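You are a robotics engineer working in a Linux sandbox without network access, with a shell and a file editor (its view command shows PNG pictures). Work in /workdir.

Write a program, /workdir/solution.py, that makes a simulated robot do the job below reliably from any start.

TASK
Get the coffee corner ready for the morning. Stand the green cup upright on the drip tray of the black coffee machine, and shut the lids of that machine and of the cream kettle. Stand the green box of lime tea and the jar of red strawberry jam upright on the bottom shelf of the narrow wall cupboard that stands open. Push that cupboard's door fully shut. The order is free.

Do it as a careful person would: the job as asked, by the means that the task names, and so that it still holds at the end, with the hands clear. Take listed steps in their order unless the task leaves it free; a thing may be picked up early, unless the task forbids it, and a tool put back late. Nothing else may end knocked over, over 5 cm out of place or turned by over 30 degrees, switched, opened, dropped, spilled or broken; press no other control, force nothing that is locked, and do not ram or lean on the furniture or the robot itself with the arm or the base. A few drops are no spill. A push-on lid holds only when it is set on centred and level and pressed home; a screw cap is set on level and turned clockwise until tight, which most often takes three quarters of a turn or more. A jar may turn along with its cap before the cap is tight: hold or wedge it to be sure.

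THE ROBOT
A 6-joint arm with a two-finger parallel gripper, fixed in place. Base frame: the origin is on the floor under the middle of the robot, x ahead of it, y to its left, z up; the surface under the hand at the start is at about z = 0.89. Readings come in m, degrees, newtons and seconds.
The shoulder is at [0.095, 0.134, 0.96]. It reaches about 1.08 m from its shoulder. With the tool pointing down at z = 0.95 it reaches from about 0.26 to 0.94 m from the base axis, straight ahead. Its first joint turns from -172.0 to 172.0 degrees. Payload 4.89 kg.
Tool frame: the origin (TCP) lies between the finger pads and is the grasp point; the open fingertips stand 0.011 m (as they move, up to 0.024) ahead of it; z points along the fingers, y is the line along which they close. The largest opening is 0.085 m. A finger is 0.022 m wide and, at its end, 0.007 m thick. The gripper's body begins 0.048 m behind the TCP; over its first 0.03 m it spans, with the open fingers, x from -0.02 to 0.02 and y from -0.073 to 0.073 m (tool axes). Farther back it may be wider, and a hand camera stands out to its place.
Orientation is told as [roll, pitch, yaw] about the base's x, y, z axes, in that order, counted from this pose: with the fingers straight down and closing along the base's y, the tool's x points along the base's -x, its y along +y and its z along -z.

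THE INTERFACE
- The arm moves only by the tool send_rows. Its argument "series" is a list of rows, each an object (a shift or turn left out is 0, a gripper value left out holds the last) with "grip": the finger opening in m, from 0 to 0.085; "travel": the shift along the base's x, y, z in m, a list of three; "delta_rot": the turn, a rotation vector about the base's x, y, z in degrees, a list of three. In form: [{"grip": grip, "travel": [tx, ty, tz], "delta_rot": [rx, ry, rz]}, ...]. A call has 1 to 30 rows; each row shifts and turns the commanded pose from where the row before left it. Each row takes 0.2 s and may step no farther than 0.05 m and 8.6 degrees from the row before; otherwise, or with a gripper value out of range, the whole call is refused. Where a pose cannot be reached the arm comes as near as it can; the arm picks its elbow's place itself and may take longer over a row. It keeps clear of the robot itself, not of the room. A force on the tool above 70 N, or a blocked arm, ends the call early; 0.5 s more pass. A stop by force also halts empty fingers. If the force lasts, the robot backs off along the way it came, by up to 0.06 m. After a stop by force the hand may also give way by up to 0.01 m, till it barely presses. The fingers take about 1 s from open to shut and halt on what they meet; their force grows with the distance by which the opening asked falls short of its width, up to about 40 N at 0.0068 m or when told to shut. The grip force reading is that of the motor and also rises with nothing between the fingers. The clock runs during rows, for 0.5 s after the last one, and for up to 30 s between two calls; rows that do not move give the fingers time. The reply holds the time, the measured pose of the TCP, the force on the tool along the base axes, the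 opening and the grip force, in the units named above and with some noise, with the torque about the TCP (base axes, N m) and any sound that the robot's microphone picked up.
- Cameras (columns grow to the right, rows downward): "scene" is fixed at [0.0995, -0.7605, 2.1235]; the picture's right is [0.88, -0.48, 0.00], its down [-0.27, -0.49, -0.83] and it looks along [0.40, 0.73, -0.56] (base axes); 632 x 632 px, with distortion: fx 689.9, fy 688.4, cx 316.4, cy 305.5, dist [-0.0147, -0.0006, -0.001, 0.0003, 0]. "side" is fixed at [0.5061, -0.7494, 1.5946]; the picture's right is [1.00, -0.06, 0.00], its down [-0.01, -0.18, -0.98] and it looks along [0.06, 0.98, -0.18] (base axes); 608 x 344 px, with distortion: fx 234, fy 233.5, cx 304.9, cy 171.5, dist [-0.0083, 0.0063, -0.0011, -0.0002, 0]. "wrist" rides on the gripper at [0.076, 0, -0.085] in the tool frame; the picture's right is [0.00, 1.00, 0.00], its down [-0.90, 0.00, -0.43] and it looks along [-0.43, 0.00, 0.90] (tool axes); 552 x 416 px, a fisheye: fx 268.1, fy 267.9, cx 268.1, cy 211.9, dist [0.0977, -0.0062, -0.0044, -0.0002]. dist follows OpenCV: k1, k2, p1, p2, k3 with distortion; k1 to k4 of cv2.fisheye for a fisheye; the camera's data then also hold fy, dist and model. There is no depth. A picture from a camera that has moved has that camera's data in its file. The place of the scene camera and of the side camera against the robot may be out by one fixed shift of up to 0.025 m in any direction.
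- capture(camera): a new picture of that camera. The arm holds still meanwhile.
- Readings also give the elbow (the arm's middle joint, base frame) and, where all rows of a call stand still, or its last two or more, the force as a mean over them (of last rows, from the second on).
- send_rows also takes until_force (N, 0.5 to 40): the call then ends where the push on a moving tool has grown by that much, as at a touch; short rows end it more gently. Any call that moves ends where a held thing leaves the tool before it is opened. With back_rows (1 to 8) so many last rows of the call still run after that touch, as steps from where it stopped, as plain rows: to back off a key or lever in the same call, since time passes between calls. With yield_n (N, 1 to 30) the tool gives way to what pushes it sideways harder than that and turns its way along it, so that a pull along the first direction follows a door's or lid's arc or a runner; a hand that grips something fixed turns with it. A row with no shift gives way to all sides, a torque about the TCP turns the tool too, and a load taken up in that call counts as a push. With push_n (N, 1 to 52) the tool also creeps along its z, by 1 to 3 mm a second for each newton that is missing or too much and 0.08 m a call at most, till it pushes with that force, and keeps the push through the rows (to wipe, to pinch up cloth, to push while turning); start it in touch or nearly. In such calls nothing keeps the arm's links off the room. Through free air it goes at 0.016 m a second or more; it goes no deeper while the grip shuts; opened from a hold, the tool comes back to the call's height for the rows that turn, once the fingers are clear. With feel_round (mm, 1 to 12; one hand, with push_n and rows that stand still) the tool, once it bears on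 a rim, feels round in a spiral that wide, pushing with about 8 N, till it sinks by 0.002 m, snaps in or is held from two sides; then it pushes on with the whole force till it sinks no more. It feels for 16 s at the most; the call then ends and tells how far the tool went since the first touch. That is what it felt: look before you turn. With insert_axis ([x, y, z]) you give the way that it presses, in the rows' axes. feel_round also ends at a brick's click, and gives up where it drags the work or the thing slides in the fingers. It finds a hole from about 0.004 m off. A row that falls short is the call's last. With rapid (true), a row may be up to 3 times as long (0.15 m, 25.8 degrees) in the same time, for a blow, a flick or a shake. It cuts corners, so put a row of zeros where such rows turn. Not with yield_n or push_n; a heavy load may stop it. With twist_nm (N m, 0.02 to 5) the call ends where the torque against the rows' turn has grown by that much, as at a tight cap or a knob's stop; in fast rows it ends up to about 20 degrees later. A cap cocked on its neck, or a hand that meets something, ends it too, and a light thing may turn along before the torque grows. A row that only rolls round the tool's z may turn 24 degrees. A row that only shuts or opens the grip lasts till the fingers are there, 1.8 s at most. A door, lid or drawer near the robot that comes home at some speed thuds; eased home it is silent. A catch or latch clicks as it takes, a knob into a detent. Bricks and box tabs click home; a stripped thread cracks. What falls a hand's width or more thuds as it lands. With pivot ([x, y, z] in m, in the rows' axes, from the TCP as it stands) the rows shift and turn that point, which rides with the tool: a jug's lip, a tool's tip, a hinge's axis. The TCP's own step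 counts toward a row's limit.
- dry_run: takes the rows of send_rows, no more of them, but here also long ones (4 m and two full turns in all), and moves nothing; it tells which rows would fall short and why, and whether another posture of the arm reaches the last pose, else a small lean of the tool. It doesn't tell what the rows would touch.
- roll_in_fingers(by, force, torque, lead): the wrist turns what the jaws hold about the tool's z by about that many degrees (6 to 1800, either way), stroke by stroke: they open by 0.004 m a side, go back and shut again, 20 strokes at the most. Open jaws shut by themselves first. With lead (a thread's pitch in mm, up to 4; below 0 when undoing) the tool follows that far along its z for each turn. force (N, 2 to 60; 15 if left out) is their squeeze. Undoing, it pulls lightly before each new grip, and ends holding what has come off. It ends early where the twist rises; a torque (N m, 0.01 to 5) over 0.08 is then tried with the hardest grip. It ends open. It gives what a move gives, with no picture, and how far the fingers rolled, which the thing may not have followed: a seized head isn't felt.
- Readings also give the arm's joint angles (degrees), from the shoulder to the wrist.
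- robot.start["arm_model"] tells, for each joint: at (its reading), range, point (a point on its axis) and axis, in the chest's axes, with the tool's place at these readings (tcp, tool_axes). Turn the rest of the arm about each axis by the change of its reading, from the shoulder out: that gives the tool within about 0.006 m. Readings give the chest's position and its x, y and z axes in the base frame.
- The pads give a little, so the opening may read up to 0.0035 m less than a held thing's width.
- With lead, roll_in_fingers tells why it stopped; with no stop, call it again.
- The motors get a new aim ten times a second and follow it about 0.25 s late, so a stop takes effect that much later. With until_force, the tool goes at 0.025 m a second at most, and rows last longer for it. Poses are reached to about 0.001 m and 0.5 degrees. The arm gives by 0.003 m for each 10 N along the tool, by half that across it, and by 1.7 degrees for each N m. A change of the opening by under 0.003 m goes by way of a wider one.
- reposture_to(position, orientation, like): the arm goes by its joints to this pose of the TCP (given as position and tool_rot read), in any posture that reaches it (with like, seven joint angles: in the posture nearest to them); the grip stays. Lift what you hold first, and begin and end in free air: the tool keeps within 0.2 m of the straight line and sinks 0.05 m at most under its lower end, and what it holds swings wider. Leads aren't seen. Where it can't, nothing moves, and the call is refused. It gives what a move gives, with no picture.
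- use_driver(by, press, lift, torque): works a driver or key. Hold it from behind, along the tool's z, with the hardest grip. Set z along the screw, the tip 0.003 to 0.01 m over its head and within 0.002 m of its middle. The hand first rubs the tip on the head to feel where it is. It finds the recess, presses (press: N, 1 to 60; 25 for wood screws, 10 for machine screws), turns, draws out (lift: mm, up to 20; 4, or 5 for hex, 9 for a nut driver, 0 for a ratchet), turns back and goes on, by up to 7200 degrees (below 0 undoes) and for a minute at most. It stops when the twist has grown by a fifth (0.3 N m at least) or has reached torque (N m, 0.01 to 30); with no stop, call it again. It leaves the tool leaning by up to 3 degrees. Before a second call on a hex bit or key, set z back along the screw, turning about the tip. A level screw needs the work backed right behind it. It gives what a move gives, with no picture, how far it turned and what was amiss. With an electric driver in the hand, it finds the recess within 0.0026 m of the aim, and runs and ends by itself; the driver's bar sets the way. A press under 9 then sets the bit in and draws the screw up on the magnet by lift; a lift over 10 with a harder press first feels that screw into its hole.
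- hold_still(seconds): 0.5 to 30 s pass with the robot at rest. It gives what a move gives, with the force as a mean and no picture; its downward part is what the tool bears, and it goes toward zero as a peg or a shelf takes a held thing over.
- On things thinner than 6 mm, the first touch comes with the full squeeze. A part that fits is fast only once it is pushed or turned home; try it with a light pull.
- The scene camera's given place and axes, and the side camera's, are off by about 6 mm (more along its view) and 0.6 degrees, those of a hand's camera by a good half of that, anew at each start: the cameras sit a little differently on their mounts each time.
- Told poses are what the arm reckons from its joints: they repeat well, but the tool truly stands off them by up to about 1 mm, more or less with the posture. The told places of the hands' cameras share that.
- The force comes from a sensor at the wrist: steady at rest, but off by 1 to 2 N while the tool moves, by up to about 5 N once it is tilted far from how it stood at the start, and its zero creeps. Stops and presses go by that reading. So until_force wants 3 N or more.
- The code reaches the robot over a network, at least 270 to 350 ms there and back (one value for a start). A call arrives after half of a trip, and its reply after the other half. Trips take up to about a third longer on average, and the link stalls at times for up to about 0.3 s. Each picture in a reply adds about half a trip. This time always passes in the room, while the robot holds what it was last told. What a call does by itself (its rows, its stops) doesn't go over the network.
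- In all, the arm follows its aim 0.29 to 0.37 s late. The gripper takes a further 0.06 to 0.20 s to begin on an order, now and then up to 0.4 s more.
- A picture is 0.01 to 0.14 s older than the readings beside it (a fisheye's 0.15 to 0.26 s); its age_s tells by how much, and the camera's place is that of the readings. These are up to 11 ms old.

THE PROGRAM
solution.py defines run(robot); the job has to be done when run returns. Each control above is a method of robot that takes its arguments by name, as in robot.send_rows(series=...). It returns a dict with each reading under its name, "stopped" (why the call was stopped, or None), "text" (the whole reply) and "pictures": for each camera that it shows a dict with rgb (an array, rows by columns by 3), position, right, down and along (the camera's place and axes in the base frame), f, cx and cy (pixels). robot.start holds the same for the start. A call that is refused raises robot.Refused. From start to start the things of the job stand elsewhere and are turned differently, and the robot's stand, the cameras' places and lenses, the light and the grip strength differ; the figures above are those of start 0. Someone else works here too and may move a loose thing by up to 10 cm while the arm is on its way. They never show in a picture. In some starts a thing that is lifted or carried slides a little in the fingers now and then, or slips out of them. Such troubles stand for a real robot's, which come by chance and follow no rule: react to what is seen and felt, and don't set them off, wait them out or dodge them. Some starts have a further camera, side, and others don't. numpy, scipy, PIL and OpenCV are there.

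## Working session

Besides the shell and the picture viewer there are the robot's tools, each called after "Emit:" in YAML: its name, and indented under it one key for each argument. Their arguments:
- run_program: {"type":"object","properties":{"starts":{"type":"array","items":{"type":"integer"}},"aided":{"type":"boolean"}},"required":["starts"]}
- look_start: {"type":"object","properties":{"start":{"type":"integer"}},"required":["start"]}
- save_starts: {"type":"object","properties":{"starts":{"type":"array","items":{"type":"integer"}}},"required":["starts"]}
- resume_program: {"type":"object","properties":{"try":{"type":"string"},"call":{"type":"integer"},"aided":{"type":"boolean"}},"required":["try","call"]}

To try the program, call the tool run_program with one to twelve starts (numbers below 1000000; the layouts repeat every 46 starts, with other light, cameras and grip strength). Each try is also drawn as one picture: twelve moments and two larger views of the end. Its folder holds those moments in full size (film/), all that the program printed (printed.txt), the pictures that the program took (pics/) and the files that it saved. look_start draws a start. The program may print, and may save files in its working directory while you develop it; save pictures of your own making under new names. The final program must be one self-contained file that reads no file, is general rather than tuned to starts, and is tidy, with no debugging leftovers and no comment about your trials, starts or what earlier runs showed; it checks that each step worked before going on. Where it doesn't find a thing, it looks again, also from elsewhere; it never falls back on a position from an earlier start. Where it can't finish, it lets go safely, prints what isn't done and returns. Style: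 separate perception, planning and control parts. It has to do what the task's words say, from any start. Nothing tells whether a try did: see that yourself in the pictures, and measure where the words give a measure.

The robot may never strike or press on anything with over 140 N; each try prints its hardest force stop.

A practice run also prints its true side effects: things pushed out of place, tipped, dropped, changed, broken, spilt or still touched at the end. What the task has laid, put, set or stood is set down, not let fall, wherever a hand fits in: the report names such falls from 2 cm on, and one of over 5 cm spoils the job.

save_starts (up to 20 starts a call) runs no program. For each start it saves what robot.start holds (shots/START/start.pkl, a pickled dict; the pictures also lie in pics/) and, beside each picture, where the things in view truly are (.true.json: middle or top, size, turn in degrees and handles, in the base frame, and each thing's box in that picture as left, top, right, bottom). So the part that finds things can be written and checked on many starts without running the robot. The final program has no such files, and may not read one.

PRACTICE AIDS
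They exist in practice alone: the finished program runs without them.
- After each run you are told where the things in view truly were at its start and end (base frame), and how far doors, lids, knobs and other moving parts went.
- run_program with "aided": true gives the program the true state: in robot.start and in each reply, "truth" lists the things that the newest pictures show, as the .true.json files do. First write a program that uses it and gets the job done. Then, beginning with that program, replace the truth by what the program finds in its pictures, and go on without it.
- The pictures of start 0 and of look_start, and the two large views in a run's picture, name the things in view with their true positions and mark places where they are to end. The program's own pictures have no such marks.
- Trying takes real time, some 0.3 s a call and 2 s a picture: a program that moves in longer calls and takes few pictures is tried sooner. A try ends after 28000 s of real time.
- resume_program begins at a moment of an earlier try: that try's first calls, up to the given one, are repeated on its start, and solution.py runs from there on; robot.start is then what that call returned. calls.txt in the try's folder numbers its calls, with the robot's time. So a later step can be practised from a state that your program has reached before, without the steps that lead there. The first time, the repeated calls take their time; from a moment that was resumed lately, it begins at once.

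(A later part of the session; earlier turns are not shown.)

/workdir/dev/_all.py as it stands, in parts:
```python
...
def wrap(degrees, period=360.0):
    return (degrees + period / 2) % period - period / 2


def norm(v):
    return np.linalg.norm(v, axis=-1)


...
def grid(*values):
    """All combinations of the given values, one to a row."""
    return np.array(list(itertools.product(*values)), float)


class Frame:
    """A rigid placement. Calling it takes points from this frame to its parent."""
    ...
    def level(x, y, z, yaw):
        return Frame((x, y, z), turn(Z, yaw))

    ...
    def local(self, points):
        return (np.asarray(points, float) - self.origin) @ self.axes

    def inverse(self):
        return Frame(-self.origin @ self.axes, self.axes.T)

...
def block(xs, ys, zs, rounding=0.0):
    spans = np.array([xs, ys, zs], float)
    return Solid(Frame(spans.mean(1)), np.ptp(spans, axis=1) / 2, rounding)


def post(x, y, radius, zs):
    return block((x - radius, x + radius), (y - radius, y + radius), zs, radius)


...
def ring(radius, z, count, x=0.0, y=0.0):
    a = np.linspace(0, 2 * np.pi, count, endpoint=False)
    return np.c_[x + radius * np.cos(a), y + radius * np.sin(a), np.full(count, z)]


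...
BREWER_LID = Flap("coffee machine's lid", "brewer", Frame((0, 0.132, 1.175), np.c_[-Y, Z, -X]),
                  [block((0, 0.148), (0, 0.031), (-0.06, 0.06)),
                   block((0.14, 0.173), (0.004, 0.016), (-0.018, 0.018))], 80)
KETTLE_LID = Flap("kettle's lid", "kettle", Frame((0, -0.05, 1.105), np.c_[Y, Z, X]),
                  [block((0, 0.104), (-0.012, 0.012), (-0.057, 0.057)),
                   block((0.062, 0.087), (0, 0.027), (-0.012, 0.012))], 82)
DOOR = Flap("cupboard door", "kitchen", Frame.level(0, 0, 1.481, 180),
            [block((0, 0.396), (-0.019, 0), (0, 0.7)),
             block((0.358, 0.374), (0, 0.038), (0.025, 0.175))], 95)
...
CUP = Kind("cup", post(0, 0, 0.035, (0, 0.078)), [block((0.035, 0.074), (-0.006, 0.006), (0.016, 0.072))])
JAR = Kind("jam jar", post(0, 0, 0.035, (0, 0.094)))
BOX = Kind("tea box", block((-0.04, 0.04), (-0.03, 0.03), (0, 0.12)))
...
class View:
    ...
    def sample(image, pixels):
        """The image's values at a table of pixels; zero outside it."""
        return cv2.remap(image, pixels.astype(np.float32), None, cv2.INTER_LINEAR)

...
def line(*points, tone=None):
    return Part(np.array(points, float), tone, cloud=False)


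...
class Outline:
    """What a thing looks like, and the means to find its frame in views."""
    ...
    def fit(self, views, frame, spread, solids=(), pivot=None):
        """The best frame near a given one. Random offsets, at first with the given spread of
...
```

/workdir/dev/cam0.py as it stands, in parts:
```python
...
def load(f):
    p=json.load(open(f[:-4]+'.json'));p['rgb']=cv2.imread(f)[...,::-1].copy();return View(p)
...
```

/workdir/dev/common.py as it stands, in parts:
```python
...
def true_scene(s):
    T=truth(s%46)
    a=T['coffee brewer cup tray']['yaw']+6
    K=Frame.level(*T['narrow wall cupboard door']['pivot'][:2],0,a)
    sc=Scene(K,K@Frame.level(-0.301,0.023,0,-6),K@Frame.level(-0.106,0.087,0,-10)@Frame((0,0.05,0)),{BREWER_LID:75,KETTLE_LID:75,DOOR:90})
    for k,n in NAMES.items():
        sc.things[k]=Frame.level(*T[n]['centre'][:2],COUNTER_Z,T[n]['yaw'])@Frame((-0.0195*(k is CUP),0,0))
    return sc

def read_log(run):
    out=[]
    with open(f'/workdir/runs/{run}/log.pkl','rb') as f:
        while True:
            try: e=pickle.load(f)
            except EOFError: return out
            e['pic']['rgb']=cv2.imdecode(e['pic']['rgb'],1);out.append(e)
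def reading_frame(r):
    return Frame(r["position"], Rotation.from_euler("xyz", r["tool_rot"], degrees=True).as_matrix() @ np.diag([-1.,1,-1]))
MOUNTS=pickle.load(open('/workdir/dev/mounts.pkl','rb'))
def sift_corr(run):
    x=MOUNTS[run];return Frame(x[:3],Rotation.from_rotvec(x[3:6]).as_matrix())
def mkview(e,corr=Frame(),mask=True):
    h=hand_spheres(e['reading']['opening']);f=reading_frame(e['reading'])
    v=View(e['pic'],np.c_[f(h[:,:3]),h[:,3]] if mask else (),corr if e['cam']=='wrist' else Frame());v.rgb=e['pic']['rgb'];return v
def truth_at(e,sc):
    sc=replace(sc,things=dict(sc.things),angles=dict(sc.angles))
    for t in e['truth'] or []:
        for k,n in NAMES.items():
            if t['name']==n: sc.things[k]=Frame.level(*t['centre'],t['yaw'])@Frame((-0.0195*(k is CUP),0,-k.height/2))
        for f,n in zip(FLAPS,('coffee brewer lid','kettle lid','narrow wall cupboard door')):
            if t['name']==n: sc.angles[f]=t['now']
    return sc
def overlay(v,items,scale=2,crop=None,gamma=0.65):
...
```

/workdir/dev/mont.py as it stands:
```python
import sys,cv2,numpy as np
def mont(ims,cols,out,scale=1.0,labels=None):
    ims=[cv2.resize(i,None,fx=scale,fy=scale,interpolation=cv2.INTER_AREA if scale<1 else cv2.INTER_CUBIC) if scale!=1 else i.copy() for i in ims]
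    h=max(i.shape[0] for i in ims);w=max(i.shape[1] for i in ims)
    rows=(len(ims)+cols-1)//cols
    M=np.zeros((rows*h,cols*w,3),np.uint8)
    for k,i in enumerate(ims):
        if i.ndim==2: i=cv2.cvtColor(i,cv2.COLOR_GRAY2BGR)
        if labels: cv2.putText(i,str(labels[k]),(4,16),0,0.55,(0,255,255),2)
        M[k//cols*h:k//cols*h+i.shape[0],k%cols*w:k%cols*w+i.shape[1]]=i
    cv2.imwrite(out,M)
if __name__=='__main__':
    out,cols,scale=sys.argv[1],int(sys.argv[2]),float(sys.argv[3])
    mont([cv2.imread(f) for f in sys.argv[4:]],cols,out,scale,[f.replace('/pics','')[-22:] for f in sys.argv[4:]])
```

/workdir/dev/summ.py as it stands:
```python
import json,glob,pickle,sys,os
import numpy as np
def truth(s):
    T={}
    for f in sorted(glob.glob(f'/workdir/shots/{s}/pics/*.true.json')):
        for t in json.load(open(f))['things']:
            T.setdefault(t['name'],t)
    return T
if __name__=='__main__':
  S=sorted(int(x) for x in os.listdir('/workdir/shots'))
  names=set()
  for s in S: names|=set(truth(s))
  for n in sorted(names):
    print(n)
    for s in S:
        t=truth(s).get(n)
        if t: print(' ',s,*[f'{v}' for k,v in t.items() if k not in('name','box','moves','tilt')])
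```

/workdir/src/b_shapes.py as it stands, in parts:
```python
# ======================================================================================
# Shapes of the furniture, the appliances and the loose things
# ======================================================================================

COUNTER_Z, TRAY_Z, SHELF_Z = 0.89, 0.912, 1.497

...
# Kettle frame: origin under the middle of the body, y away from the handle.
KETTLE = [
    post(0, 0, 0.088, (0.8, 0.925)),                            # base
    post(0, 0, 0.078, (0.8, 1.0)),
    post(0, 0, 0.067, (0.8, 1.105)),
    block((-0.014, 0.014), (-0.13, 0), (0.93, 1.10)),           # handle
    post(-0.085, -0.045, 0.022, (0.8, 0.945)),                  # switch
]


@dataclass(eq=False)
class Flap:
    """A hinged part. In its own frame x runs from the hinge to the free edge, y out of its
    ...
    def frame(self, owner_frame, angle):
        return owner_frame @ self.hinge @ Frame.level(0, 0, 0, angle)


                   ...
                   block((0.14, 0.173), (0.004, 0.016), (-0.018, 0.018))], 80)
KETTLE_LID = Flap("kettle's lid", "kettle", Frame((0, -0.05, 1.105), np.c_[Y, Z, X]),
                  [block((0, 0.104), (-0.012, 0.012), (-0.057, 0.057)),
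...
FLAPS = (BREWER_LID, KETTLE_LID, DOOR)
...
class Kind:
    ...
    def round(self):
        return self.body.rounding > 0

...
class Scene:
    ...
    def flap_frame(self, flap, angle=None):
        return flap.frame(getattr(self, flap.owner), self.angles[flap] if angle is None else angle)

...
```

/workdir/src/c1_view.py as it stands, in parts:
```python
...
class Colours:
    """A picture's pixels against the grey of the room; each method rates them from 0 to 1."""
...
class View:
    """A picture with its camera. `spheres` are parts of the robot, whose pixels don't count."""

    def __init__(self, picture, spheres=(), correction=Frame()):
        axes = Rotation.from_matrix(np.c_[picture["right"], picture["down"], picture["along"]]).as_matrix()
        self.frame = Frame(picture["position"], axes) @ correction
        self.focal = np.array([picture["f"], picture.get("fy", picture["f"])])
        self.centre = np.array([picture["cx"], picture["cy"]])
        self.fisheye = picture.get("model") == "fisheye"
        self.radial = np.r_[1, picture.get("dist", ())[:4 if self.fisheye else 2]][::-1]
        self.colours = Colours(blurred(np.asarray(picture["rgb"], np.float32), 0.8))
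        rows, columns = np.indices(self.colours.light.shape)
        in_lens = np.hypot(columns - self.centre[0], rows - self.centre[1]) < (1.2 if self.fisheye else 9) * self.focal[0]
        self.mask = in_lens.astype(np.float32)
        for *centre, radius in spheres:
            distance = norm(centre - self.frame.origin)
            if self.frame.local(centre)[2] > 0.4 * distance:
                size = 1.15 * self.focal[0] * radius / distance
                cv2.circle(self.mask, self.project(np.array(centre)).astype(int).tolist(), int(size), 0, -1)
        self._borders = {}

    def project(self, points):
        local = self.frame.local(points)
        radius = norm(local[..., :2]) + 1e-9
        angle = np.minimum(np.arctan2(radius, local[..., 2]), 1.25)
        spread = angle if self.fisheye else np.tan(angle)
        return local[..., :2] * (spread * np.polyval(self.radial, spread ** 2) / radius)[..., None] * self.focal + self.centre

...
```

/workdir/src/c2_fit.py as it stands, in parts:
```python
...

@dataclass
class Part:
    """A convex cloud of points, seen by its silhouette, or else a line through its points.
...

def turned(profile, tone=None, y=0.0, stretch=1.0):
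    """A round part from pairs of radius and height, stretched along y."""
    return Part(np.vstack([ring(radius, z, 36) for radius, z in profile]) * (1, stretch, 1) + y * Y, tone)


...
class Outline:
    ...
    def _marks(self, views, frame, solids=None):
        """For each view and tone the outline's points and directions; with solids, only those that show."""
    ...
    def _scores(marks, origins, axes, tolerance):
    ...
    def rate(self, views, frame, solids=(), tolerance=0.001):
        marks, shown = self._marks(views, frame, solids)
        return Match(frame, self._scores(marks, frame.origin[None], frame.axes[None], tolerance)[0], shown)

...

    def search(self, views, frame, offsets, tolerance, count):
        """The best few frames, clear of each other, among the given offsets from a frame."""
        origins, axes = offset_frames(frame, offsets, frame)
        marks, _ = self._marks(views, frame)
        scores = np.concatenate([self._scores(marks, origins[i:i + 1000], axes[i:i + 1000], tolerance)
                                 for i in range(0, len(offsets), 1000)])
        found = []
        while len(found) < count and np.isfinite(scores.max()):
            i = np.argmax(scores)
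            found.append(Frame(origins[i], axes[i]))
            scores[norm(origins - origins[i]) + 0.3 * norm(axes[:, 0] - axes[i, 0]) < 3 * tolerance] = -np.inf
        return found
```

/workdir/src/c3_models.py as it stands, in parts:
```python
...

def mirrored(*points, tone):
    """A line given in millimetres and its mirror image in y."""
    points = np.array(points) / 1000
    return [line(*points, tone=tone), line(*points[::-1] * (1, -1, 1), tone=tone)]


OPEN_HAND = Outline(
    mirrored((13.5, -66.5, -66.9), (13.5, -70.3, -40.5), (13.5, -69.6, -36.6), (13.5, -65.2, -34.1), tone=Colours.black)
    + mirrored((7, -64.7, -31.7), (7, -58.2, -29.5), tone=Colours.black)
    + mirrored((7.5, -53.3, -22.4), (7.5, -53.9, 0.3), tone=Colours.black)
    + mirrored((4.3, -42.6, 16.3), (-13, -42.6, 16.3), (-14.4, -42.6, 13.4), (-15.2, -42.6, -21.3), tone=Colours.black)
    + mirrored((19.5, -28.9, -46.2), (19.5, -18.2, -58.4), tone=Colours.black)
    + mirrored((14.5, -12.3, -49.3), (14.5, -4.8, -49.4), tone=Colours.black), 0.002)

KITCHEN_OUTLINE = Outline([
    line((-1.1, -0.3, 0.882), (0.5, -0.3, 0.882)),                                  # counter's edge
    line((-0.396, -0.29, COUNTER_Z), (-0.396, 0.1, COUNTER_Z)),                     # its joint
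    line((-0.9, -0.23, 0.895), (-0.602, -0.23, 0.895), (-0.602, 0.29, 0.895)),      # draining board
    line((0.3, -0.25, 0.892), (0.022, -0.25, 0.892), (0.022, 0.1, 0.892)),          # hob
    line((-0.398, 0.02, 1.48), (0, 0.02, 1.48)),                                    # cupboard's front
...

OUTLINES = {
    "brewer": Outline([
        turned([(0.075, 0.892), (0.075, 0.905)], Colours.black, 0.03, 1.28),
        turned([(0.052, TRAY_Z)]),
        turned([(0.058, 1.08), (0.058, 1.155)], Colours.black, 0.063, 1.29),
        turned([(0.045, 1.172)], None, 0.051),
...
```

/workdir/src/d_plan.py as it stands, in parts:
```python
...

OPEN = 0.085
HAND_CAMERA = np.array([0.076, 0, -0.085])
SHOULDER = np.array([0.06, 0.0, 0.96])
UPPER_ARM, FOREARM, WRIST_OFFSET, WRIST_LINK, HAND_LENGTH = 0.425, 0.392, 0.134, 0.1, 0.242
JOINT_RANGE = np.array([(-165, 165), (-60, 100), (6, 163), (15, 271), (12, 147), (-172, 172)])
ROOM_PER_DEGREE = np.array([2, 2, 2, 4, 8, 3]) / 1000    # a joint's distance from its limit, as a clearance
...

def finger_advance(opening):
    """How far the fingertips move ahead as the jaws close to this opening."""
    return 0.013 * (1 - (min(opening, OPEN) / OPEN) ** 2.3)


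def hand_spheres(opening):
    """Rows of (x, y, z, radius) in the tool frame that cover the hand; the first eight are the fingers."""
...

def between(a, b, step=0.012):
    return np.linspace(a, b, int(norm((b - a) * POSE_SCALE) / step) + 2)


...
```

View /workdir/view/m.png

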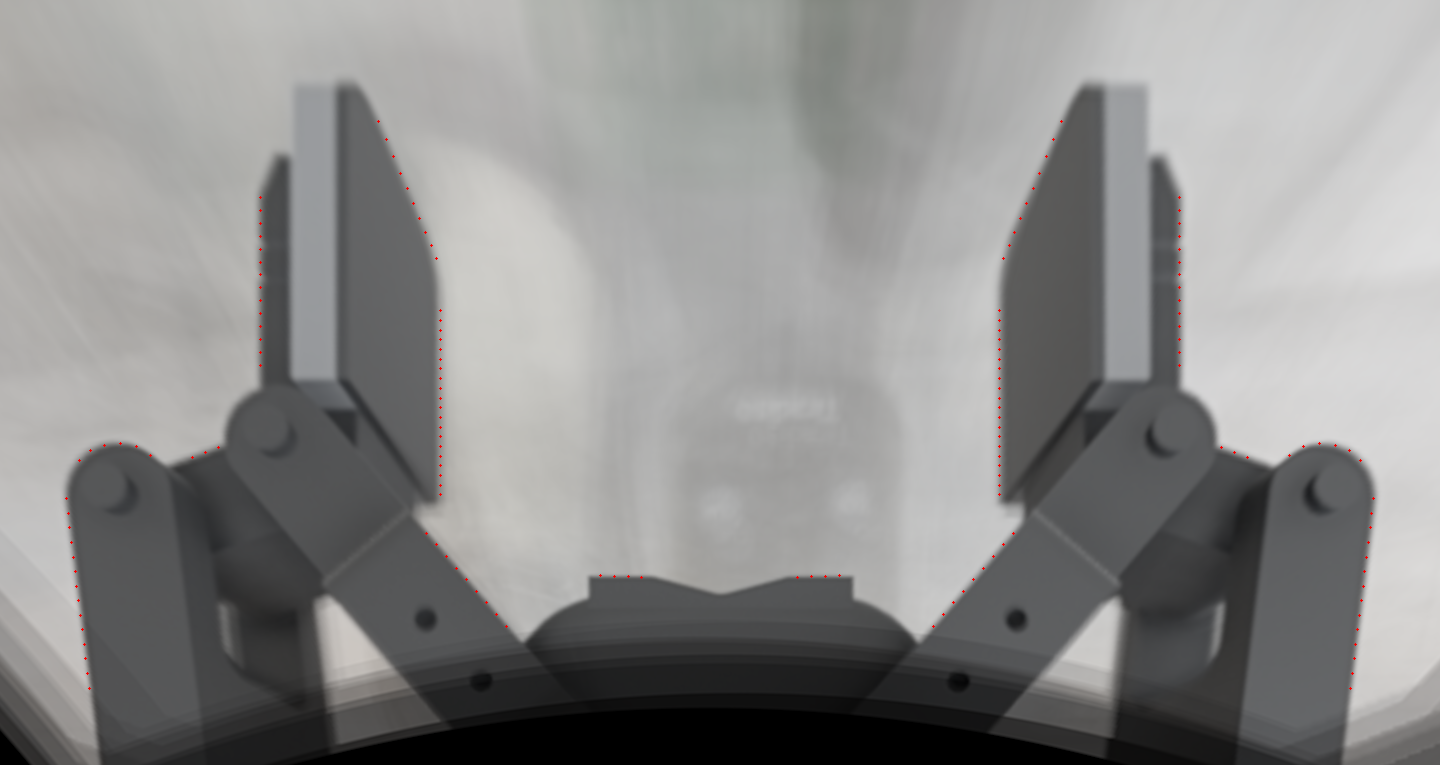

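```bash
cd /workdir; python3 - <<'E'
import re
s=open('src/c3_models.py').read()
a=s.index('OPEN_HAND = ');b=s.index('KITCHEN_OUTLINE')
s=s[:a]+'''OPEN_HAND = Outline(
    mirrored((13.5, -70, -62.3), (13.5, -72.7, -39.6), (13.5, -71.8, -36.7), (13.5, -69.3, -34.6), (13.5, -65.7, -34.2))
    + mirrored((7, -65.4, -31.2), (7, -60.6, -29.3))
    + mirrored((7.5, -55.9, -20.7), (7.5, -55.9, 1.2))
    + mirrored((8, -41.7, 10.1), (-8, -41.8, 9.4), (-11, -43, 6.4), (-11, -43, -23.5))
    + mirrored((19.5, -30, -47.5), (19.5, -21, -58))
    + mirrored((14.5, -13.9, -49.5), (14.5, -7.8, -49.7)), 0.002)

'''+s[b:]
s=s.replace('''def mirrored(*points, tone):
    """A line given in millimetres and its mirror image in y."""''','''def mirrored(*points):
    """An edge of the black hand, given in millimetres, and its mirror image in y."""''').replace('tone=tone), line(*points[::-1] * (1, -1, 1), tone=tone)','tone=Colours.black), line(*points[::-1] * (1, -1, 1), tone=Colours.black)')
open('src/c3_models.py','w').write(s)
s=open('src/c1_view.py').read()
s=s.replace('''`spheres` are parts of the robot, whose pixels don't count."""

    def __init__(self, picture, spheres=(), correction=Frame()):''','''The pixels of `hidden` clouds of points don't count."""

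    def __init__(self, picture, hidden=(), correction=Frame()):''')
a=s.index('        for *centre, radius in spheres');b=s.index('        self._borders = {}')
s=s[:a]+'''        for cloud in hidden:
            cv2.fillConvexPoly(self.mask, cv2.convexHull(self.project(cloud).astype(np.int32)), 0)
        self.mask = cv2.erode(self.mask, np.ones((7, 7)))
'''+s[b:]
open('src/c1_view.py','w').write(s)
s=open('src/d_plan.py').read()
a=s.index('def finger_advance');b=s.index('def between')
hand=s[a:b];s=s[:a]+s[b:];s=s.replace('OPEN = 0.085\nHAND_CAMERA = np.array([0.076, 0, -0.085])\n','')
open('src/d_plan.py','w').write(s)
s=open('src/b_shapes.py').read()
s=s.replace('# Shapes of the furniture, the','# Shapes of the hand, the furniture, the').replace('COUNTER_Z, TRAY_Z, SHELF_Z =','OPEN = 0.085\nHAND_CAMERA = np.array([0.076, 0, -0.085])\n\n\n'+hand+'''def hand_clouds(opening):
    """Clouds of points in the tool frame whose hulls cover what the hand camera sees of the hand."""
    y, z = opening / 2, finger_advance(opening)
    finger = grid((-0.011, 0.011), (y, y + 0.01), (z - 0.03, z + 0.011))
    link = [(0, -0.08), (y - 0.008, z - 0.04), (y + 0.01, z - 0.027), (y + 0.031, z - 0.034), (y / 2 + 0.052, -0.08)]
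    palm = [(0, -0.08), (0, -0.049), (0.017, -0.049), (0.04, -0.08)]
    clouds = [finger] + [np.insert(flat, 0, 0.0135, axis=1) for flat in (link, palm)]
    return [cloud * (1, side, 1) for cloud in clouds for side in (-1, 1)]


COUNTER_Z, TRAY_Z, SHELF_Z =''')
open('src/b_shapes.py','w').write(s)
s=open('dev/common.py').read()
s=s.replace('mounts.pkl','mounts2.pkl').replace("h=hand_spheres(e['reading']['opening']);","").replace("np.c_[f(h[:,:3]),h[:,3]] if mask else ()","[f(c) for c in hand_clouds(e['reading']['opening'])] if mask and e['cam']=='wrist' else ()")
open('dev/common.py','w').write(s)
E
cat > dev/t_mount.py <<'E'
from common import *
E=[]
for run in MOUNTS:
    L=[e for e in read_log(run) if e['cam']=='wrist' and e['tag'][:5] in('start','surve')];out=[]
    for e in L:
        v=mkview(e,mask=False);T=reading_frame(e['reading']);t=time.time()
        m=OPEN_HAND.fit([v],T,(0.003,0.003,0.006,0,0,0),pivot=v.frame)
        C=v.frame;corr=C.inverse()@T@m.frame.inverse()@C
        p=T((0.01,0,-0.025));d=(C@corr).local(p)-(C@sift_corr(run)).local(p);E.append(d);out.append(f'{(d*1000).round(1)} {m.score:.2f}')
    print(run,*out,round(time.time()-t,2))
E
python3 dev/t_mount.py
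cat > dev/t_a.py <<'E'
from common import *
run='006_start23';sc0=true_scene(23);ims=[]
for e in read_log(run):
    if e['tag'] in('survey0','survey1','survey2','end1','end2','placed cup',"flap0 kettle's lid","after coffee machine's lid", "after kettle's lid"):
        sc=truth_at(e,sc0);v=mkview(e,sift_corr(run));print(e['tag'])
        ims.append(overlay(v,[(OUTLINES['brewer'],sc.brewer),(OUTLINES['kettle'],sc.kettle)]+[(OUTLINES[f],sc.flap_frame(f)) for f in FLAPS[:2]],1.2,gamma=0.5))
mont(ims,3,'view/m.png')
E
python3 dev/t_a.py
```

```text
006_start10 [-0.2  0.   0.9] 0.56 [ 0.2 -0.   0.3] 0.62 [ 0.1 -0.4 -1. ] 0.83 [-0.5 -0.3 -0.6] 0.84 [-0.1  0.7 -1.7] 0.81 0.14
006_start13 [-0.   7.2 12.2] 0.23 [ 0.3 -0.   0.1] 0.58 [ 0.2 -0.6 -1.1] 0.84 [-0.1 -0.5 -1.8] 0.83 [-0.1 -0.5 -1.8] 0.82 0.15
006_start15 [-5.   3.2  9. ] 0.30 [-0.2  0.2 -0.4] 0.64 [ 0.2 -0.6 -1.1] 0.81 [-0.1 -0.6 -1.7] 0.83 [-0.  -0.6 -1.6] 0.83 0.16
006_start18 [-0.3  0.6  0.1] 0.58 [ 0.2  0.2 -0.2] 0.60 [ 0.3  0.2 -0.4] 0.89 [-0.3  0.6 -0.7] 0.85 [-0.3  0.6 -0.7] 0.84 0.16
006_start19 [-0.8  8.8 12.6] 0.24 [-0.3  0.1 -0.2] 0.62 [-0.6 -0.1 -1.4] 0.84 [-0.1 -0.2 -0.9] 0.77 [-0.1 -0.2 -0.9] 0.77 0.13
006_start22 [ 0.7  0.1 -0.4] 0.29 [-0.   0.2 -0.3] 0.62 [-0.1 -1.1 -1.1] 0.84 [ 0.6 -1.  -1.3] 0.83 [ 0.5 -1.2 -2.7] 0.83 0.15
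006_start23 [-0.7 -0.   0.4] 0.49 [ 0.1  0.1 -0.1] 0.68 [ 0.2 -0.4 -0.4] 0.87 [-0.5 -0.4 -1.1] 0.81 [-0.5 -0.4 -1.1] 0.81 0.19
006_start30 [-0.2 -0.1 -0. ] 0.55 [ 0.1  0.1 -0.1] 0.60 [-0.  -0.2 -0.8] 0.84 [-0.2 -0.5 -1.5] 0.85 [-0.1  0.6 -1.7] 0.84 0.16
006_start4 [-6.5  5.6  2.5] 0.25 [-0.1  0.1 -0.1] 0.62 [-0.1 -0.6 -0.9] 0.86 [-0.1 -0.8 -0.7] 0.88 [-0.6 -0.4 -1.9] 0.82 0.19
006_start5 [-0.4  0.6  0.6] 0.45 [-0.   0.1 -0.2] 0.65 [ 0.1 -0.1 -1. ] 0.84 [-0.4 -0.1 -0.6] 0.82 [-0.7  0.7 -2.2] 0.81 0.16
006_start7 [ 1.1  8.3 10.4] 0.24 [-0.   0.1  0.3] 0.63 [-0.2 -0.6 -0.4] 0.84 [ 0.1 -0.9 -0.5] 0.84 [ 0.2 -0.9 -0.5] 0.84 0.13
006_start8 [-0.6  0.3  0.2] 0.52 [0.1 0.2 0. ] 0.59 [-0.2 -0.5 -1.1] 0.83 [-0.3 -0.2 -0.8] 0.79 [ 0.4  0.5 -1.8] 0.81 0.21
survey0
survey1
survey2
placed cup
after coffee machine's lid
flap0 kettle's lid
after kettle's lid
end1
end2
```

View /workdir/view/m.png

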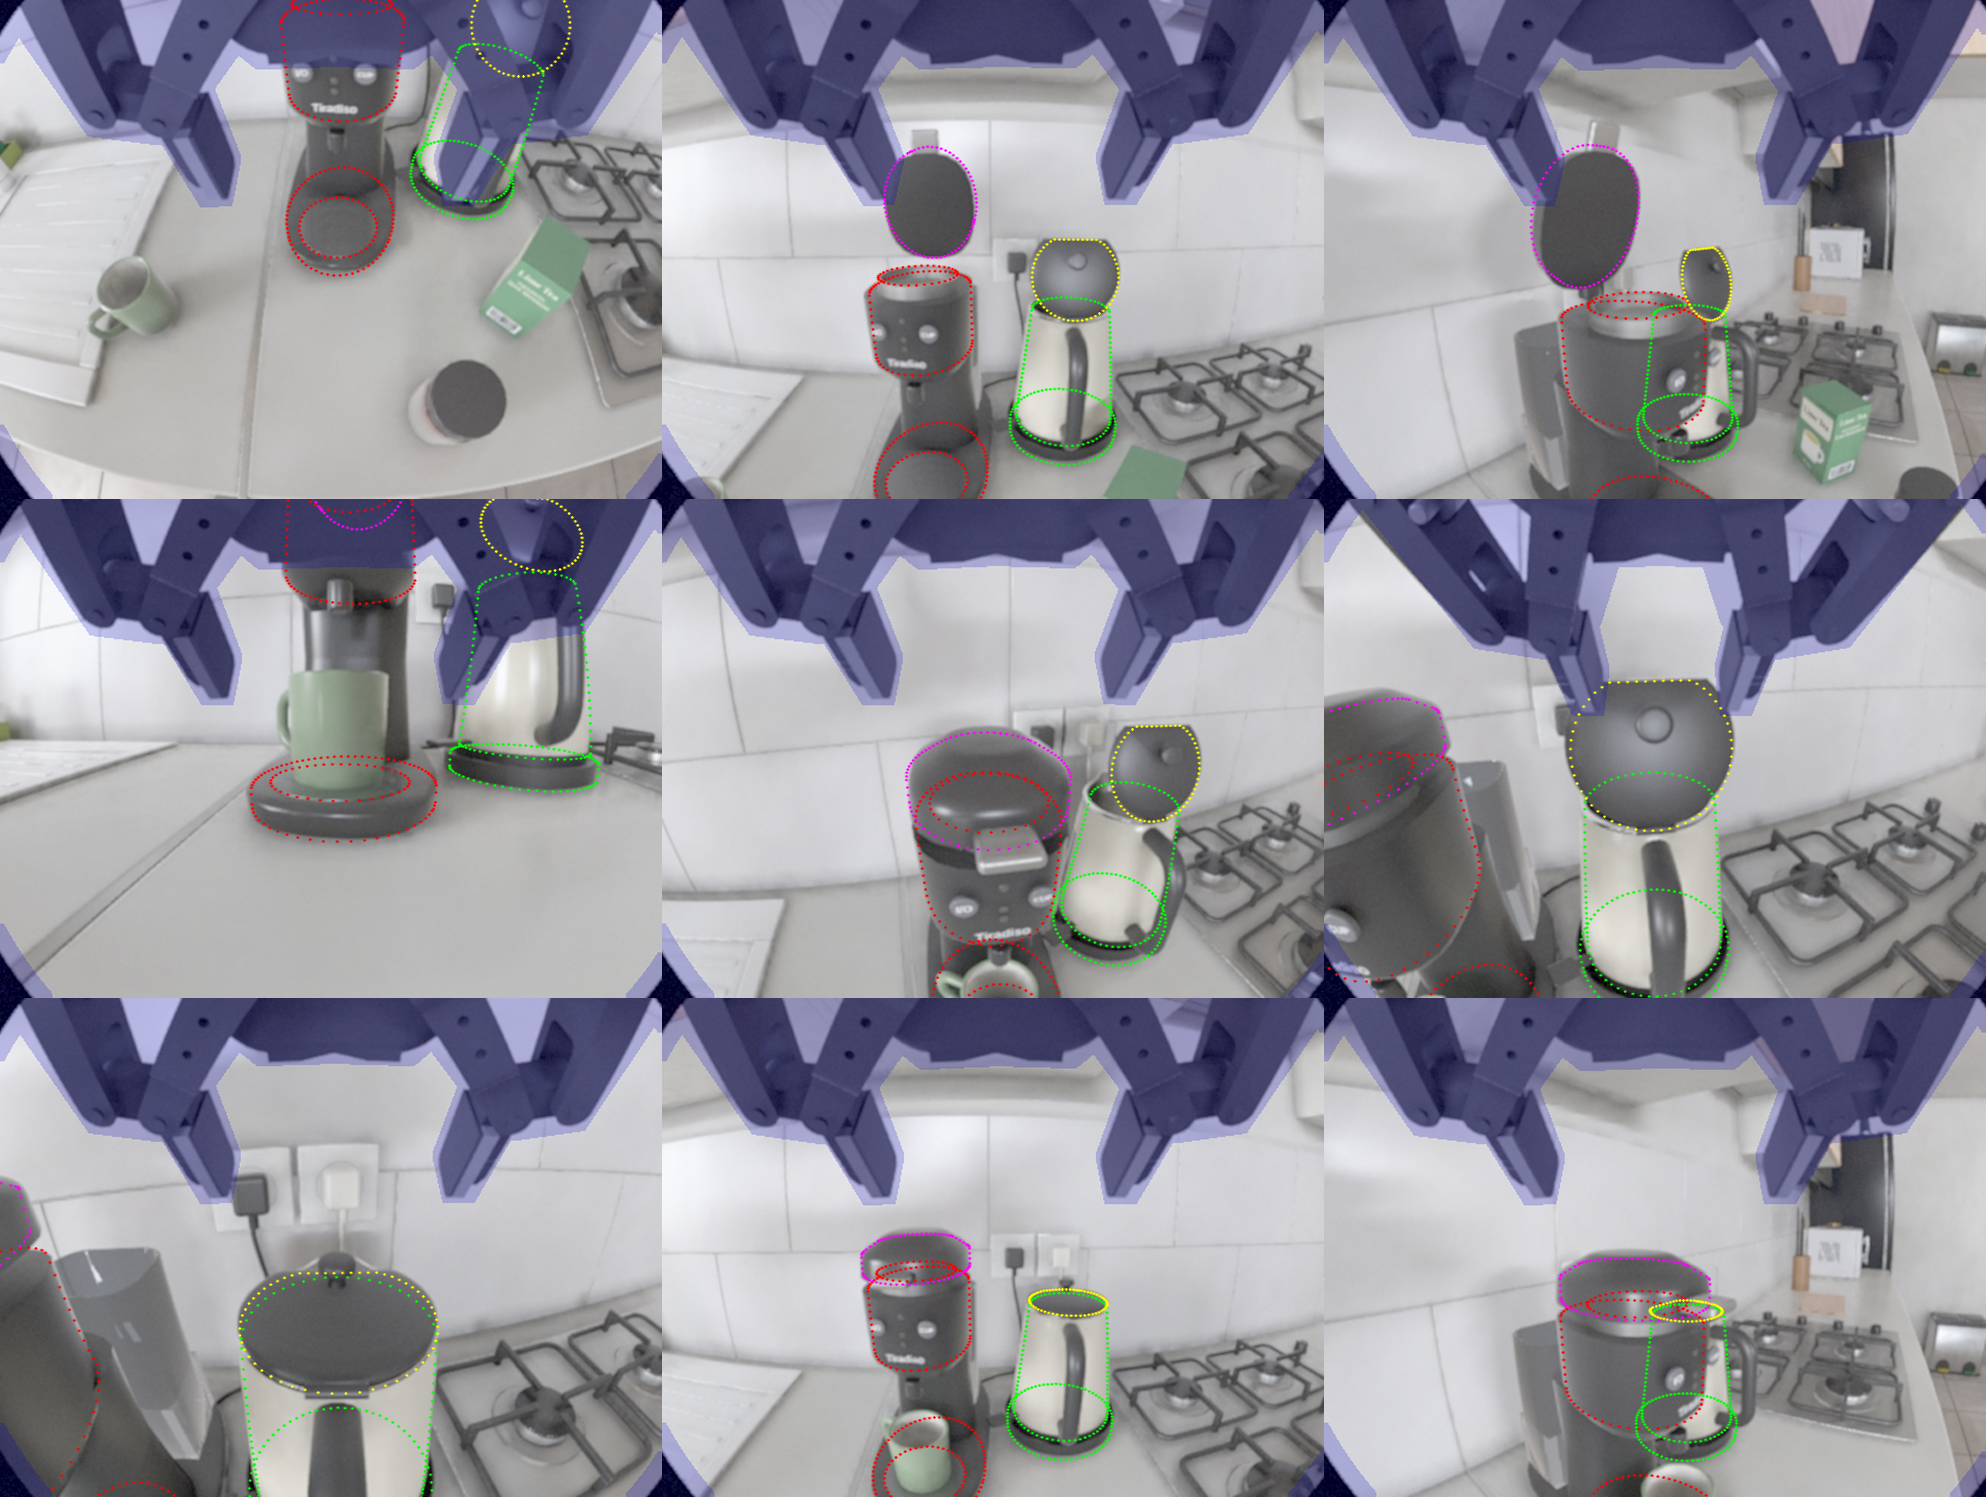

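```bash
cd /workdir; python3 - <<'E'
s=open('src/c2_fit.py').read()
a=s.index('def turned');b=s.index('@dataclass\nclass Match')
s=s[:a]+'''def turned(profile, tone=None, ys=(0,)):
    """A round part from pairs of radius and height; with two places along y it is oblong."""
    return Part(np.vstack([ring(radius, z, 36, y=y) for radius, z in profile for y in ys]), tone)


'''+s[b:]
open('src/c2_fit.py','w').write(s)
s=open('src/c3_models.py').read()
s=s[:s.index('OUTLINES = {')]+'OUTLINES = {}\n'
open('src/c3_models.py','w').write(s)
E
cat > dev/tune.py <<'E'
from common import *
from scipy.optimize import minimize
C=Colours
def lid(p): return replace(p,points=p.points[:,[1,2,0]])
def disc(x,y,z,r): return Part(np.c_[np.full(16,x),np.full(16,y),np.full(16,z)]+ring(r,0,16)[:,[0,2,1]])
M={
 'foot':('brewer',[70,894,68,905,6,170],lambda r,z0,r1,z1,y0,y1:[turned([(r,z0),(r1,z1)],C.black,(y0,y1))]),
 'tray':('brewer',[52,912,0.1],lambda r,z,y:[turned([(r,z)],None,(y,))]),
 'head':('brewer',[58,1078,60,1155,48,80],lambda r,z0,r1,z1,y0,y1:[turned([(r,z0),(r1,z1)],C.black,(y0,y1))]),
 'buttons':('brewer',[27,-8,1119,9],lambda x,y,z,r:[disc(x,y,z,r),disc(-x,y,z,r)]),
 'kbase':('kettle',[83,892,83,910,0.1],lambda r,z0,r1,z1,y:[turned([(r,z0),(r1,z1)],C.black,(y,))]),
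 'kbody':('kettle',[75,920,57,1100,0.1],lambda r,z0,r1,z1,y:[turned([(r,z0),(r1,z1)],C.cream,(y,))]),
 'khandle':('kettle',[10,965,1065,-108],lambda r,z0,z1,y:[turned([(r,z0),(r,z1)],C.black,(y,))]),
 'blid':(BREWER_LID,[58,0.1,60,20,40,35,59,88],lambda r,z,r1,z1,r2,z2,y0,y1:[lid(turned([(r,z),(r1,z1),(r2,z2)],C.black,(y0,y1)))]),
 'klid':(KETTLE_LID,[56,0.1,30,8,54,102],lambda r,z,r1,z1,y,m:[Part(np.minimum(lid(turned([(r,z),(r1,z1)],None,(y,))).points,m),C.black)]),
 'door':(DOOR,[396,-18,0.1,0.1,715],lambda w,y0,y1,z0,z1:[Part(grid((0,w),(y0,y1),(z0,z1)),C.wood)]),
 'box':(BOX,[40,30,0.1,120],lambda a,b,z0,z1:[Part(grid((-a,a),(-b,b),(z0,z1)),C.deep_green)]),
 'jam':(JAR,[31,6,31,72],lambda r,z0,r1,z1:[turned([(r,z0),(r1,z1)],C.jam)]),
 'glass':(JAR,[35,3,35,70],lambda r,z0,r1,z1:[turned([(r,z0),(r1,z1)],None)]),
 'cap':(JAR,[31,81,31,94],lambda r,z0,r1,z1:[turned([(r,z0),(r1,z1)],C.black)]),
 'cup':(CUP,[32,0.1,35,4,35,78],lambda r,z0,r1,z1,r2,z2:[turned([(r,z0),(r1,z1),(r2,z2)],C.pale_green)]),
 'rim':(CUP,[32,77],lambda r,z:[turned([(r,z)],None)]),
}
D=[]
for run in sys.argv[1].split(','):
    sc0=true_scene(int(run));run='006_start'+run
    for e in read_log(run):
        if e['cam']=='wrist' and e['tag'].split()[0] not in('gripped','lifted','held','hover','lost','lost2'): D.append((mkview(e,sift_corr(run)),truth_at(e,sc0)))
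def fr(sc,k): return getattr(sc,k) if isinstance(k,str) else sc.things[k] if isinstance(k,Kind) else sc.flap_frame(k)
for name in sys.argv[2:]:
    k,x0,fn=M[name];sp=0.015 if k is DOOR else 0.004
    o=Outline(fn(*np.array(x0)/1000),sp)
    use=[(v,fr(sc,k)) for v,sc in D if o.rate([v],fr(sc,k)).shown>0.45]
    def sc_(x,tol): 
        o=Outline(fn(*x/1000),sp);return -np.mean([o.rate([v],f,tolerance=tol).score for v,f in use])+2e-5*np.sum((x-x0)**2)
    x=np.array(x0,float);s0=sc_(x,.001)
    for st,tol in((3,.003),(2,.002),(1,.001),(0.5,.001)):
        best=sc_(x,tol)
        for rep in range(2):
          for i in range(len(x)):
            for d in(st,-st):
                while True:
                    y=x.copy();y[i]+=d;s=sc_(y,tol)
                    if s<best:x,best=y,s
                    else:break
    print(name,len(use),x0,'->',x.round(1).tolist(),round(-s0,3),round(-best,3),flush=True)
E
(python3 dev/tune.py 4,23,30 foot tray head buttons kbase kbody khandle blid > /tmp/a.txt &  sleep 2; python3 dev/tune.py 4,23,30 klid door box jam glass cap cup rim > /tmp/b.txt; wait); cat /tmp/a.txt /tmp/b.txt
```

```text
foot 49 [70, 894, 68, 905, 6, 170] -> [74.5, 889.0, 76.5, 907.5, 15.5, 164.5] 0.111 0.31
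tray 34 [52, 912, 0.1] -> [52.5, 911.0, 0.1] 0.336 0.345
head 36 [58, 1078, 60, 1155, 48, 80] -> [54.0, 1075.5, 59.5, 1157.0, 45.5, 71.0] 0.214 0.307
buttons 38 [27, -8, 1119, 9] -> [26.5, -6.5, 1125.5, 9.5] 0.05 0.324
kbase 53 [83, 892, 83, 910, 0.1] -> [86.0, 890.0, 89.0, 916.0, 7.1] 0.192 0.268
kbody 38 [75, 920, 57, 1100, 0.1] -> [78.0, 922.5, 59.5, 1094.5, 9.6] 0.175 0.275
khandle 36 [10, 965, 1065, -108] -> [10.5, 968.0, 1076.0, -113.0] 0.259 0.469
blid 27 [58, 0.1, 60, 20, 40, 35, 59, 88] -> [58.5, -1.9, 53.5, 23.5, 34.5, 35.5, 56.0, 86.5] 0.289 0.535
klid 28 [56, 0.1, 30, 8, 54, 102] -> [58.5, -0.4, 30.5, 5.0, 59.0, 102.0] 0.444 0.546
door 20 [396, -18, 0.1, 0.1, 715] -> [394.5, -17.0, -1.9, -0.9, 688.0] 0.295 0.355
box 49 [40, 30, 0.1, 120] -> [39.0, 29.0, -0.4, 118.5] 0.33 0.419
jam 35 [31, 6, 31, 72] -> [26.0, 6.0, 31.5, 67.5] 0.132 0.184
glass 36 [35, 3, 35, 70] -> [27.0, -0.5, 34.5, 79.5] 0.163 0.241
cap 39 [31, 81, 31, 94] -> [32.0, 81.0, 32.0, 92.0] 0.302 0.355
cup 32 [32, 0.1, 35, 4, 35, 78] -> [30.5, 0.6, 33.0, 2.0, 36.0, 77.5] 0.37 0.397
rim 36 [32, 77] -> [33.5, 78.5] 0.41 0.495
```

```bash
cd /workdir; python3 - <<'E'
s=open('src/b_shapes.py').read()
a=s.index('KETTLE = [');b=s.index('@dataclass(eq=False)\nclass Flap')
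s=s[:a]+'''KETTLE = [
    post(0, 0, 0.09, (0.8, 0.925)),                             # base
    post(0, 0, 0.08, (0.8, 1.0)),                               # body
    post(0, 0, 0.069, (0.8, 1.105)),
    block((-0.014, 0.014), (-0.137, 0), (0.93, 1.10)),          # handle
    post(-0.085, -0.054, 0.022, (0.8, 0.945)),                  # switch
]


'''+s[b:]
s=s.replace('Frame((0, -0.05, 1.105)','Frame((0, -0.059, 1.105)')
open('src/b_shapes.py','w').write(s)
for f in('dev/common.py','dev/aided2.py'):
    s=open(f).read().replace('Frame((0,0.05,0))','Frame((0,0.059,0))');open(f,'w').write(s)
s=open('src/c3_models.py').read()
s=s[:s.index('OUTLINES = {')]+'''OUTLINES = {
    "brewer": Outline([
        turned([(0.074, 0.89), (0.076, 0.907)], Colours.black, (0.015, 0.165)),     # foot
        turned([(0.0525, 0.911)]),                                                  # drip tray
        turned([(0.054, 1.0755), (0.0595, 1.157)], Colours.black, (0.0455, 0.071)),  # head
        *[Part(ring(0.0095, -0.0065, 16, x, 1.1255)[:, [0, 2, 1]]) for x in (-0.0265, 0.0265)],  # buttons
    ], 0.008),
    "kettle": Outline([
        turned([(0.086, 0.89), (0.089, 0.916)], Colours.black),                     # base
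        turned([(0.078, 0.9225), (0.0595, 1.0945)], Colours.cream),                 # body
        turned([(0.0105, 0.968), (0.0105, 1.076)], Colours.black, (-0.122,)),       # handle
    ], 0.008),
    BREWER_LID: lid_outline([(0.0585, -0.002), (0.0535, 0.0235), (0.0345, 0.0355)], (0.056, 0.0865), 0.145),
    KETTLE_LID: lid_outline([(0.0585, 0), (0.03, 0.005)], (0.059,), 0.102),
    DOOR: Outline([Part(grid((0, 0.395), (-0.017, 0), (0, 0.71)), Colours.wood)], 0.015),
    BOX: Outline([Part(grid((-0.0395, 0.0395), (-0.0295, 0.0295), (0, 0.1195)), Colours.deep_green)], 0.004),
    JAR: Outline([
        turned([(0.028, 0.006), (0.032, 0.012), (0.032, 0.068)], Colours.jam),
        turned([(0.032, 0.081), (0.032, 0.093)], Colours.black),                    # lid
    ], 0.004),
    CUP: Outline([
        turned([(0.031, 0), (0.034, 0.004), (0.0355, 0.078)], Colours.pale_green),
        turned([(0.033, 0.078)]),                                                   # mouth
    ], 0.003),
}
'''
s=s.replace('OPEN_HAND = Outline(','''def lid_outline(profile, middles, length):
    """A black lid in its flap frame, cut off at the given distance from the hinge."""
    return Outline([Part(np.minimum(turned(profile, ys=middles).points[:, [1, 2, 0]], length), Colours.black)], 0.006)


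OPEN_HAND = Outline(''')
open('src/c3_models.py','w').write(s)
s=open('src/c2_fit.py').read()
s=s[:s.index('    def search(')]+'''    def search(self, views, frames, cell, step, count):
        """The best few places, clear of each other, in square cells round the given frames."""
        marks_1d = np.arange(step - cell, cell, 2 * step) / 2
        shifts = grid(marks_1d, marks_1d, [0])
        rated = []
        for frame in frames:
            scores = self._scores(self._marks(views, frame)[0], frame.origin + shifts, frame.axes[None], step / 2)
            rated.append((scores.max(), Frame(frame.origin + shifts[np.argmax(scores)], frame.axes)))
        found = []
        for _, frame in sorted(rated, key=lambda pair: -pair[0]):
            if all(norm(frame.origin - other.origin) + 0.1 * norm(frame.axes - other.axes).max() > 3 * step for other in found):
                found.append(frame)
            if len(found) == count:
                break
        return found


'''
open('src/c2_fit.py','w').write(s)
E
cat > dev/t_kit.py <<'E'
from common import *
for s in map(int,sys.argv[1:]):
    st=pickle.load(open(f'shots/{s}/start.pkl','rb'));K=true_scene(s).kitchen
    V=[mkview(dict(pic=p,cam=c,reading=st)) for c,p in st['pictures'].items()]
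    t=time.time()
    frames=[Frame.level(0,0,0,a)@Frame((0.55,0.6,0)) for a in np.arange(-91,46,3)]
    c=KITCHEN_OUTLINE.search(V,frames,0.5,0.03,5);t1=time.time()-t
    ms=[KITCHEN_OUTLINE.fit(V,f,(0.02,0.02,0,0,0,2),pivot=f@Frame((-0.3,-0.1,0))) for f in c]
    ms.sort(key=lambda m:-m.score)
    print(s,*[f'{(K.local(m.frame.origin)[:2]*1000).round()} {wrap(m.frame.yaw-K.yaw):.1f} {m.score:.2f} |' for m in ms[:3]],'true',*[f'{KITCHEN_OUTLINE.rate([v],K).score:.2f}' for v in V],round(t1,1),round(time.time()-t,1),flush=True)
E
python3 dev/t_kit.py $(seq 0 16) > /tmp/a.txt & sleep 1; python3 dev/t_kit.py $(seq 17 33) > /tmp/b.txt; wait; cat /tmp/a.txt /tmp/b.txt
```

```text
0 [-3.  0.] -0.0 0.30 | [-3.  0.] -0.0 0.30 | [-3. -1.] -0.4 0.29 | true 0.32 0.28 0.23 3.0 4.2
1 [-15.  31.] 0.1 0.32 | [-13.   5.] -0.8 0.27 | [11.  4.] -0.7 0.25 | true 0.14 0.28 0.26 2.8 4.0
2 [ 5. 13.] -1.9 0.29 | [ 7. 12.] -0.9 0.28 | [13.  8.] -3.9 0.22 | true 0.21 0.18 2.1 2.9
3 [-6. 27.] 1.1 0.21 | [ 9. 12.] -1.2 0.19 | [ 14. -39.] -6.7 0.15 | true 0.07 0.31 0.19 3.3 4.6
4 [-4.  1.] -0.5 0.34 | [-3.  1.] -0.4 0.34 | [  0. -26.] -1.1 0.28 | true 0.28 0.40 2.3 2.9
5 [14. 22.] -0.4 0.34 | [16. 22.] -0.2 0.33 | [ 2. 20.] -4.0 0.22 | true 0.08 0.19 2.3 3.2
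6 [-14.   3.] -0.3 0.21 | [-5.  7.] 0.7 0.21 | [-30.  20.] -5.7 0.19 | true 0.14 0.23 0.17 3.8 5.4
7 [10. -2.] -0.2 0.33 | [10. -2.] -0.2 0.33 | [ 3. -2.] -0.3 0.31 | true 0.24 0.43 0.29 3.9 5.4
8 [-8. 57.] 0.7 0.37 | [-7. 57.] 0.7 0.37 | [-11.  91.] 3.5 0.29 | true 0.29 0.21 2.1 2.8
9 [10.  1.] -0.1 0.29 | [-899.  205.] 89.2 0.18 | [-903.  107.] 87.4 0.16 | true 0.19 0.22 2.0 2.6
10 [ 2. 34.] 0.8 0.25 | [ 2. 34.] 0.9 0.25 | [-3. 33.] 0.2 0.24 | true 0.22 0.34 0.09 2.9 4.0
11 [-2.  6.] -2.0 0.35 | [1. 7.] -2.3 0.34 | [-68. 228.] 13.0 0.18 | true 0.19 0.35 2.0 2.8
12 [ 7. 15.] -0.7 0.30 | [ 7. 15.] -0.7 0.30 | [-6.  8.] -5.1 0.19 | true 0.09 0.36 2.0 2.7
13 [11.  5.] -0.1 0.29 | [-12.  17.] -4.6 0.23 | [-67. 239.] 14.5 0.20 | true 0.24 0.30 1.9 2.6
14 [2. 7.] 0.4 0.30 | [-29.  24.] -20.5 0.19 | [  3. -70.] 7.3 0.19 | true 0.24 0.19 2.0 2.8
15 [22.  2.] -0.2 0.33 | [ 6. 42.] 5.0 0.17 | [-32. 219.] 32.2 0.11 | true 0.18 0.23 2.0 2.7
16 [ -2. -20.] -1.4 0.29 | [ -2. -20.] -1.4 0.29 | [ -2. -20.] -1.3 0.29 | true 0.13 0.37 2.0 2.7
17 [10. -6.] 0.2 0.34 | [-563.  355.] 56.1 0.12 | [-36. 221.] 33.0 0.11 | true 0.09 0.29 2.3 3.1
18 [-1. 22.] 0.4 0.36 | [-1. 22.] 0.4 0.36 | [-11.  67.] 4.4 0.26 | true 0.32 0.38 0.28 2.9 4.0
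19 [-12.  42.] -0.4 0.26 | [ 8. -9.] -1.8 0.25 | [-70. 230.] 15.9 0.19 | true 0.10 0.22 2.0 2.7
20 [-4.  0.] 0.1 0.35 | [-75. 240.] 15.5 0.17 | [ -3. 291.] 5.1 0.17 | true 0.27 0.46 1.9 2.5
21 [-10.  -4.] -0.1 0.28 | [-10.  -4.] -0.1 0.28 | [-900.  171.] 85.3 0.22 | true 0.12 0.31 1.9 2.5
22 [-20.   1.] -0.4 0.21 | [-24.  19.] 0.8 0.19 | [ -3. -25.] -2.2 0.17 | true 0.16 0.33 0.16 3.0 4.2
23 [0. 5.] 1.1 0.32 | [  2. -40.] -2.0 0.27 | [ 11. -49.] -3.8 0.25 | true 0.20 0.23 1.9 2.6
24 [14. 13.] -0.8 0.20 | [15. 13.] -0.8 0.20 | [ 17. -58.] -19.3 0.11 | true 0.18 0.51 0.08 2.9 4.0
25 [ 4. 26.] 1.2 0.30 | [ 8. 21.] 0.1 0.27 | [-45. 252.] 12.3 0.16 | true 0.10 0.50 0.21 3.6 5.0
26 [  3. -15.] 0.7 0.32 | [ -0. -20.] -0.1 0.31 | [ -1. -22.] -1.0 0.29 | true 0.18 0.32 2.5 3.4
27 [ -1. -23.] -0.4 0.29 | [-10.  15.] 0.3 0.22 | [-9.  6.] -0.3 0.20 | true 0.11 0.45 2.1 2.9
28 [8. 8.] 0.4 0.33 | [6. 7.] 0.3 0.32 | [ 6. -7.] -1.9 0.29 | true 0.30 0.42 0.19 2.8 4.1
29 [ 1. 35.] 0.8 0.32 | [ 1. 35.] 0.9 0.32 | [-5. 33.] -1.0 0.30 | true 0.09 0.45 0.25 2.9 4.0
30 [ 13. -16.] -0.6 0.33 | [ 13. -16.] -0.6 0.33 | [ 13. -16.] -0.6 0.33 | true 0.12 0.50 0.29 3.4 4.5
31 [-5. 39.] 0.9 0.33 | [-5. 39.] 0.9 0.33 | [-5. 39.] 0.9 0.33 | true 0.16 0.35 0.27 2.9 4.0
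32 [-5. 20.] -0.0 0.38 | [-6. 17.] -0.6 0.35 | [-32. -92.] -20.2 0.14 | true 0.27 0.54 2.0 2.7
33 [13.  2.] 0.0 0.32 | [13.  2.] -0.0 0.32 | [-35. 225.] 16.3 0.23 | true 0.25 0.40 2.1 2.9
```

```bash
cd /workdir; cat > dev/t_a.py <<'E'
from common import *
D=[]
for s in (4,5,10,13,23,30):
    run=f'006_start{s}';K=true_scene(s).kitchen
    D+=[(e['tag'],mkview(e,sift_corr(run)),K) for e in read_log(run) if e['cam']=='wrist' and e['tag'][:5] in('start','surve')]
def rect(tags,us,vs,fn,S):
    uu,vv=np.meshgrid(np.arange(*us,1/S),np.arange(vs[1],vs[0],-1/S));P=fn(uu,vv);a=0;w=1e-6
    for t,v,K in D:
        if t in tags:
            uv=v.project(K(P));m=v.sample(v.mask,uv)[...,None];a=a+m*v.sample(v.rgb,uv);w=w+m
    im=(255*(a/w/220).clip(0,1)**0.8).astype(np.uint8)[...,::-1].copy()
    for u in np.arange(np.ceil(us[0]*20)/20,us[1],0.05): x=int((u-us[0])*S);cv2.line(im,(x,0),(x,im.shape[0]),(0,0,255)) if 0 else None;cv2.putText(im,f'{u:.2f}',(x,12),0,0.35,(0,0,255))
    for v in np.arange(np.ceil(vs[0]*20)/20,vs[1],0.05):
        y=int((vs[1]-v)*S);cv2.putText(im,f'{v:.2f}',(0,y),0,0.35,(0,0,255))
        for u in np.arange(np.ceil(us[0]*20)/20,us[1],0.05): cv2.circle(im,(round((u-us[0])*S),y),1,(0,0,255),-1)
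    return im
a=rect(('start','survey0'),(-0.8,0.3),(-0.36,0.1),lambda u,v:np.stack([u,v,0*u+.89],-1),1500)
b=rect(('start','survey0','survey1','survey2'),(0,0.55),(-0.28,0.28),lambda u,v:np.stack([u,v,0*u+.907],-1),1400)
c=rect(('survey3',),(-0.55,0.08),(1.4,1.96),lambda u,v:np.stack([u,0*u+.02,v],-1),1400)
h=min(len(b),len(c));mont([a,np.hstack([b[:h],c[:h]])],1,'view/m.png')
E
python3 dev/t_a.py
```

```text
(no output)
```

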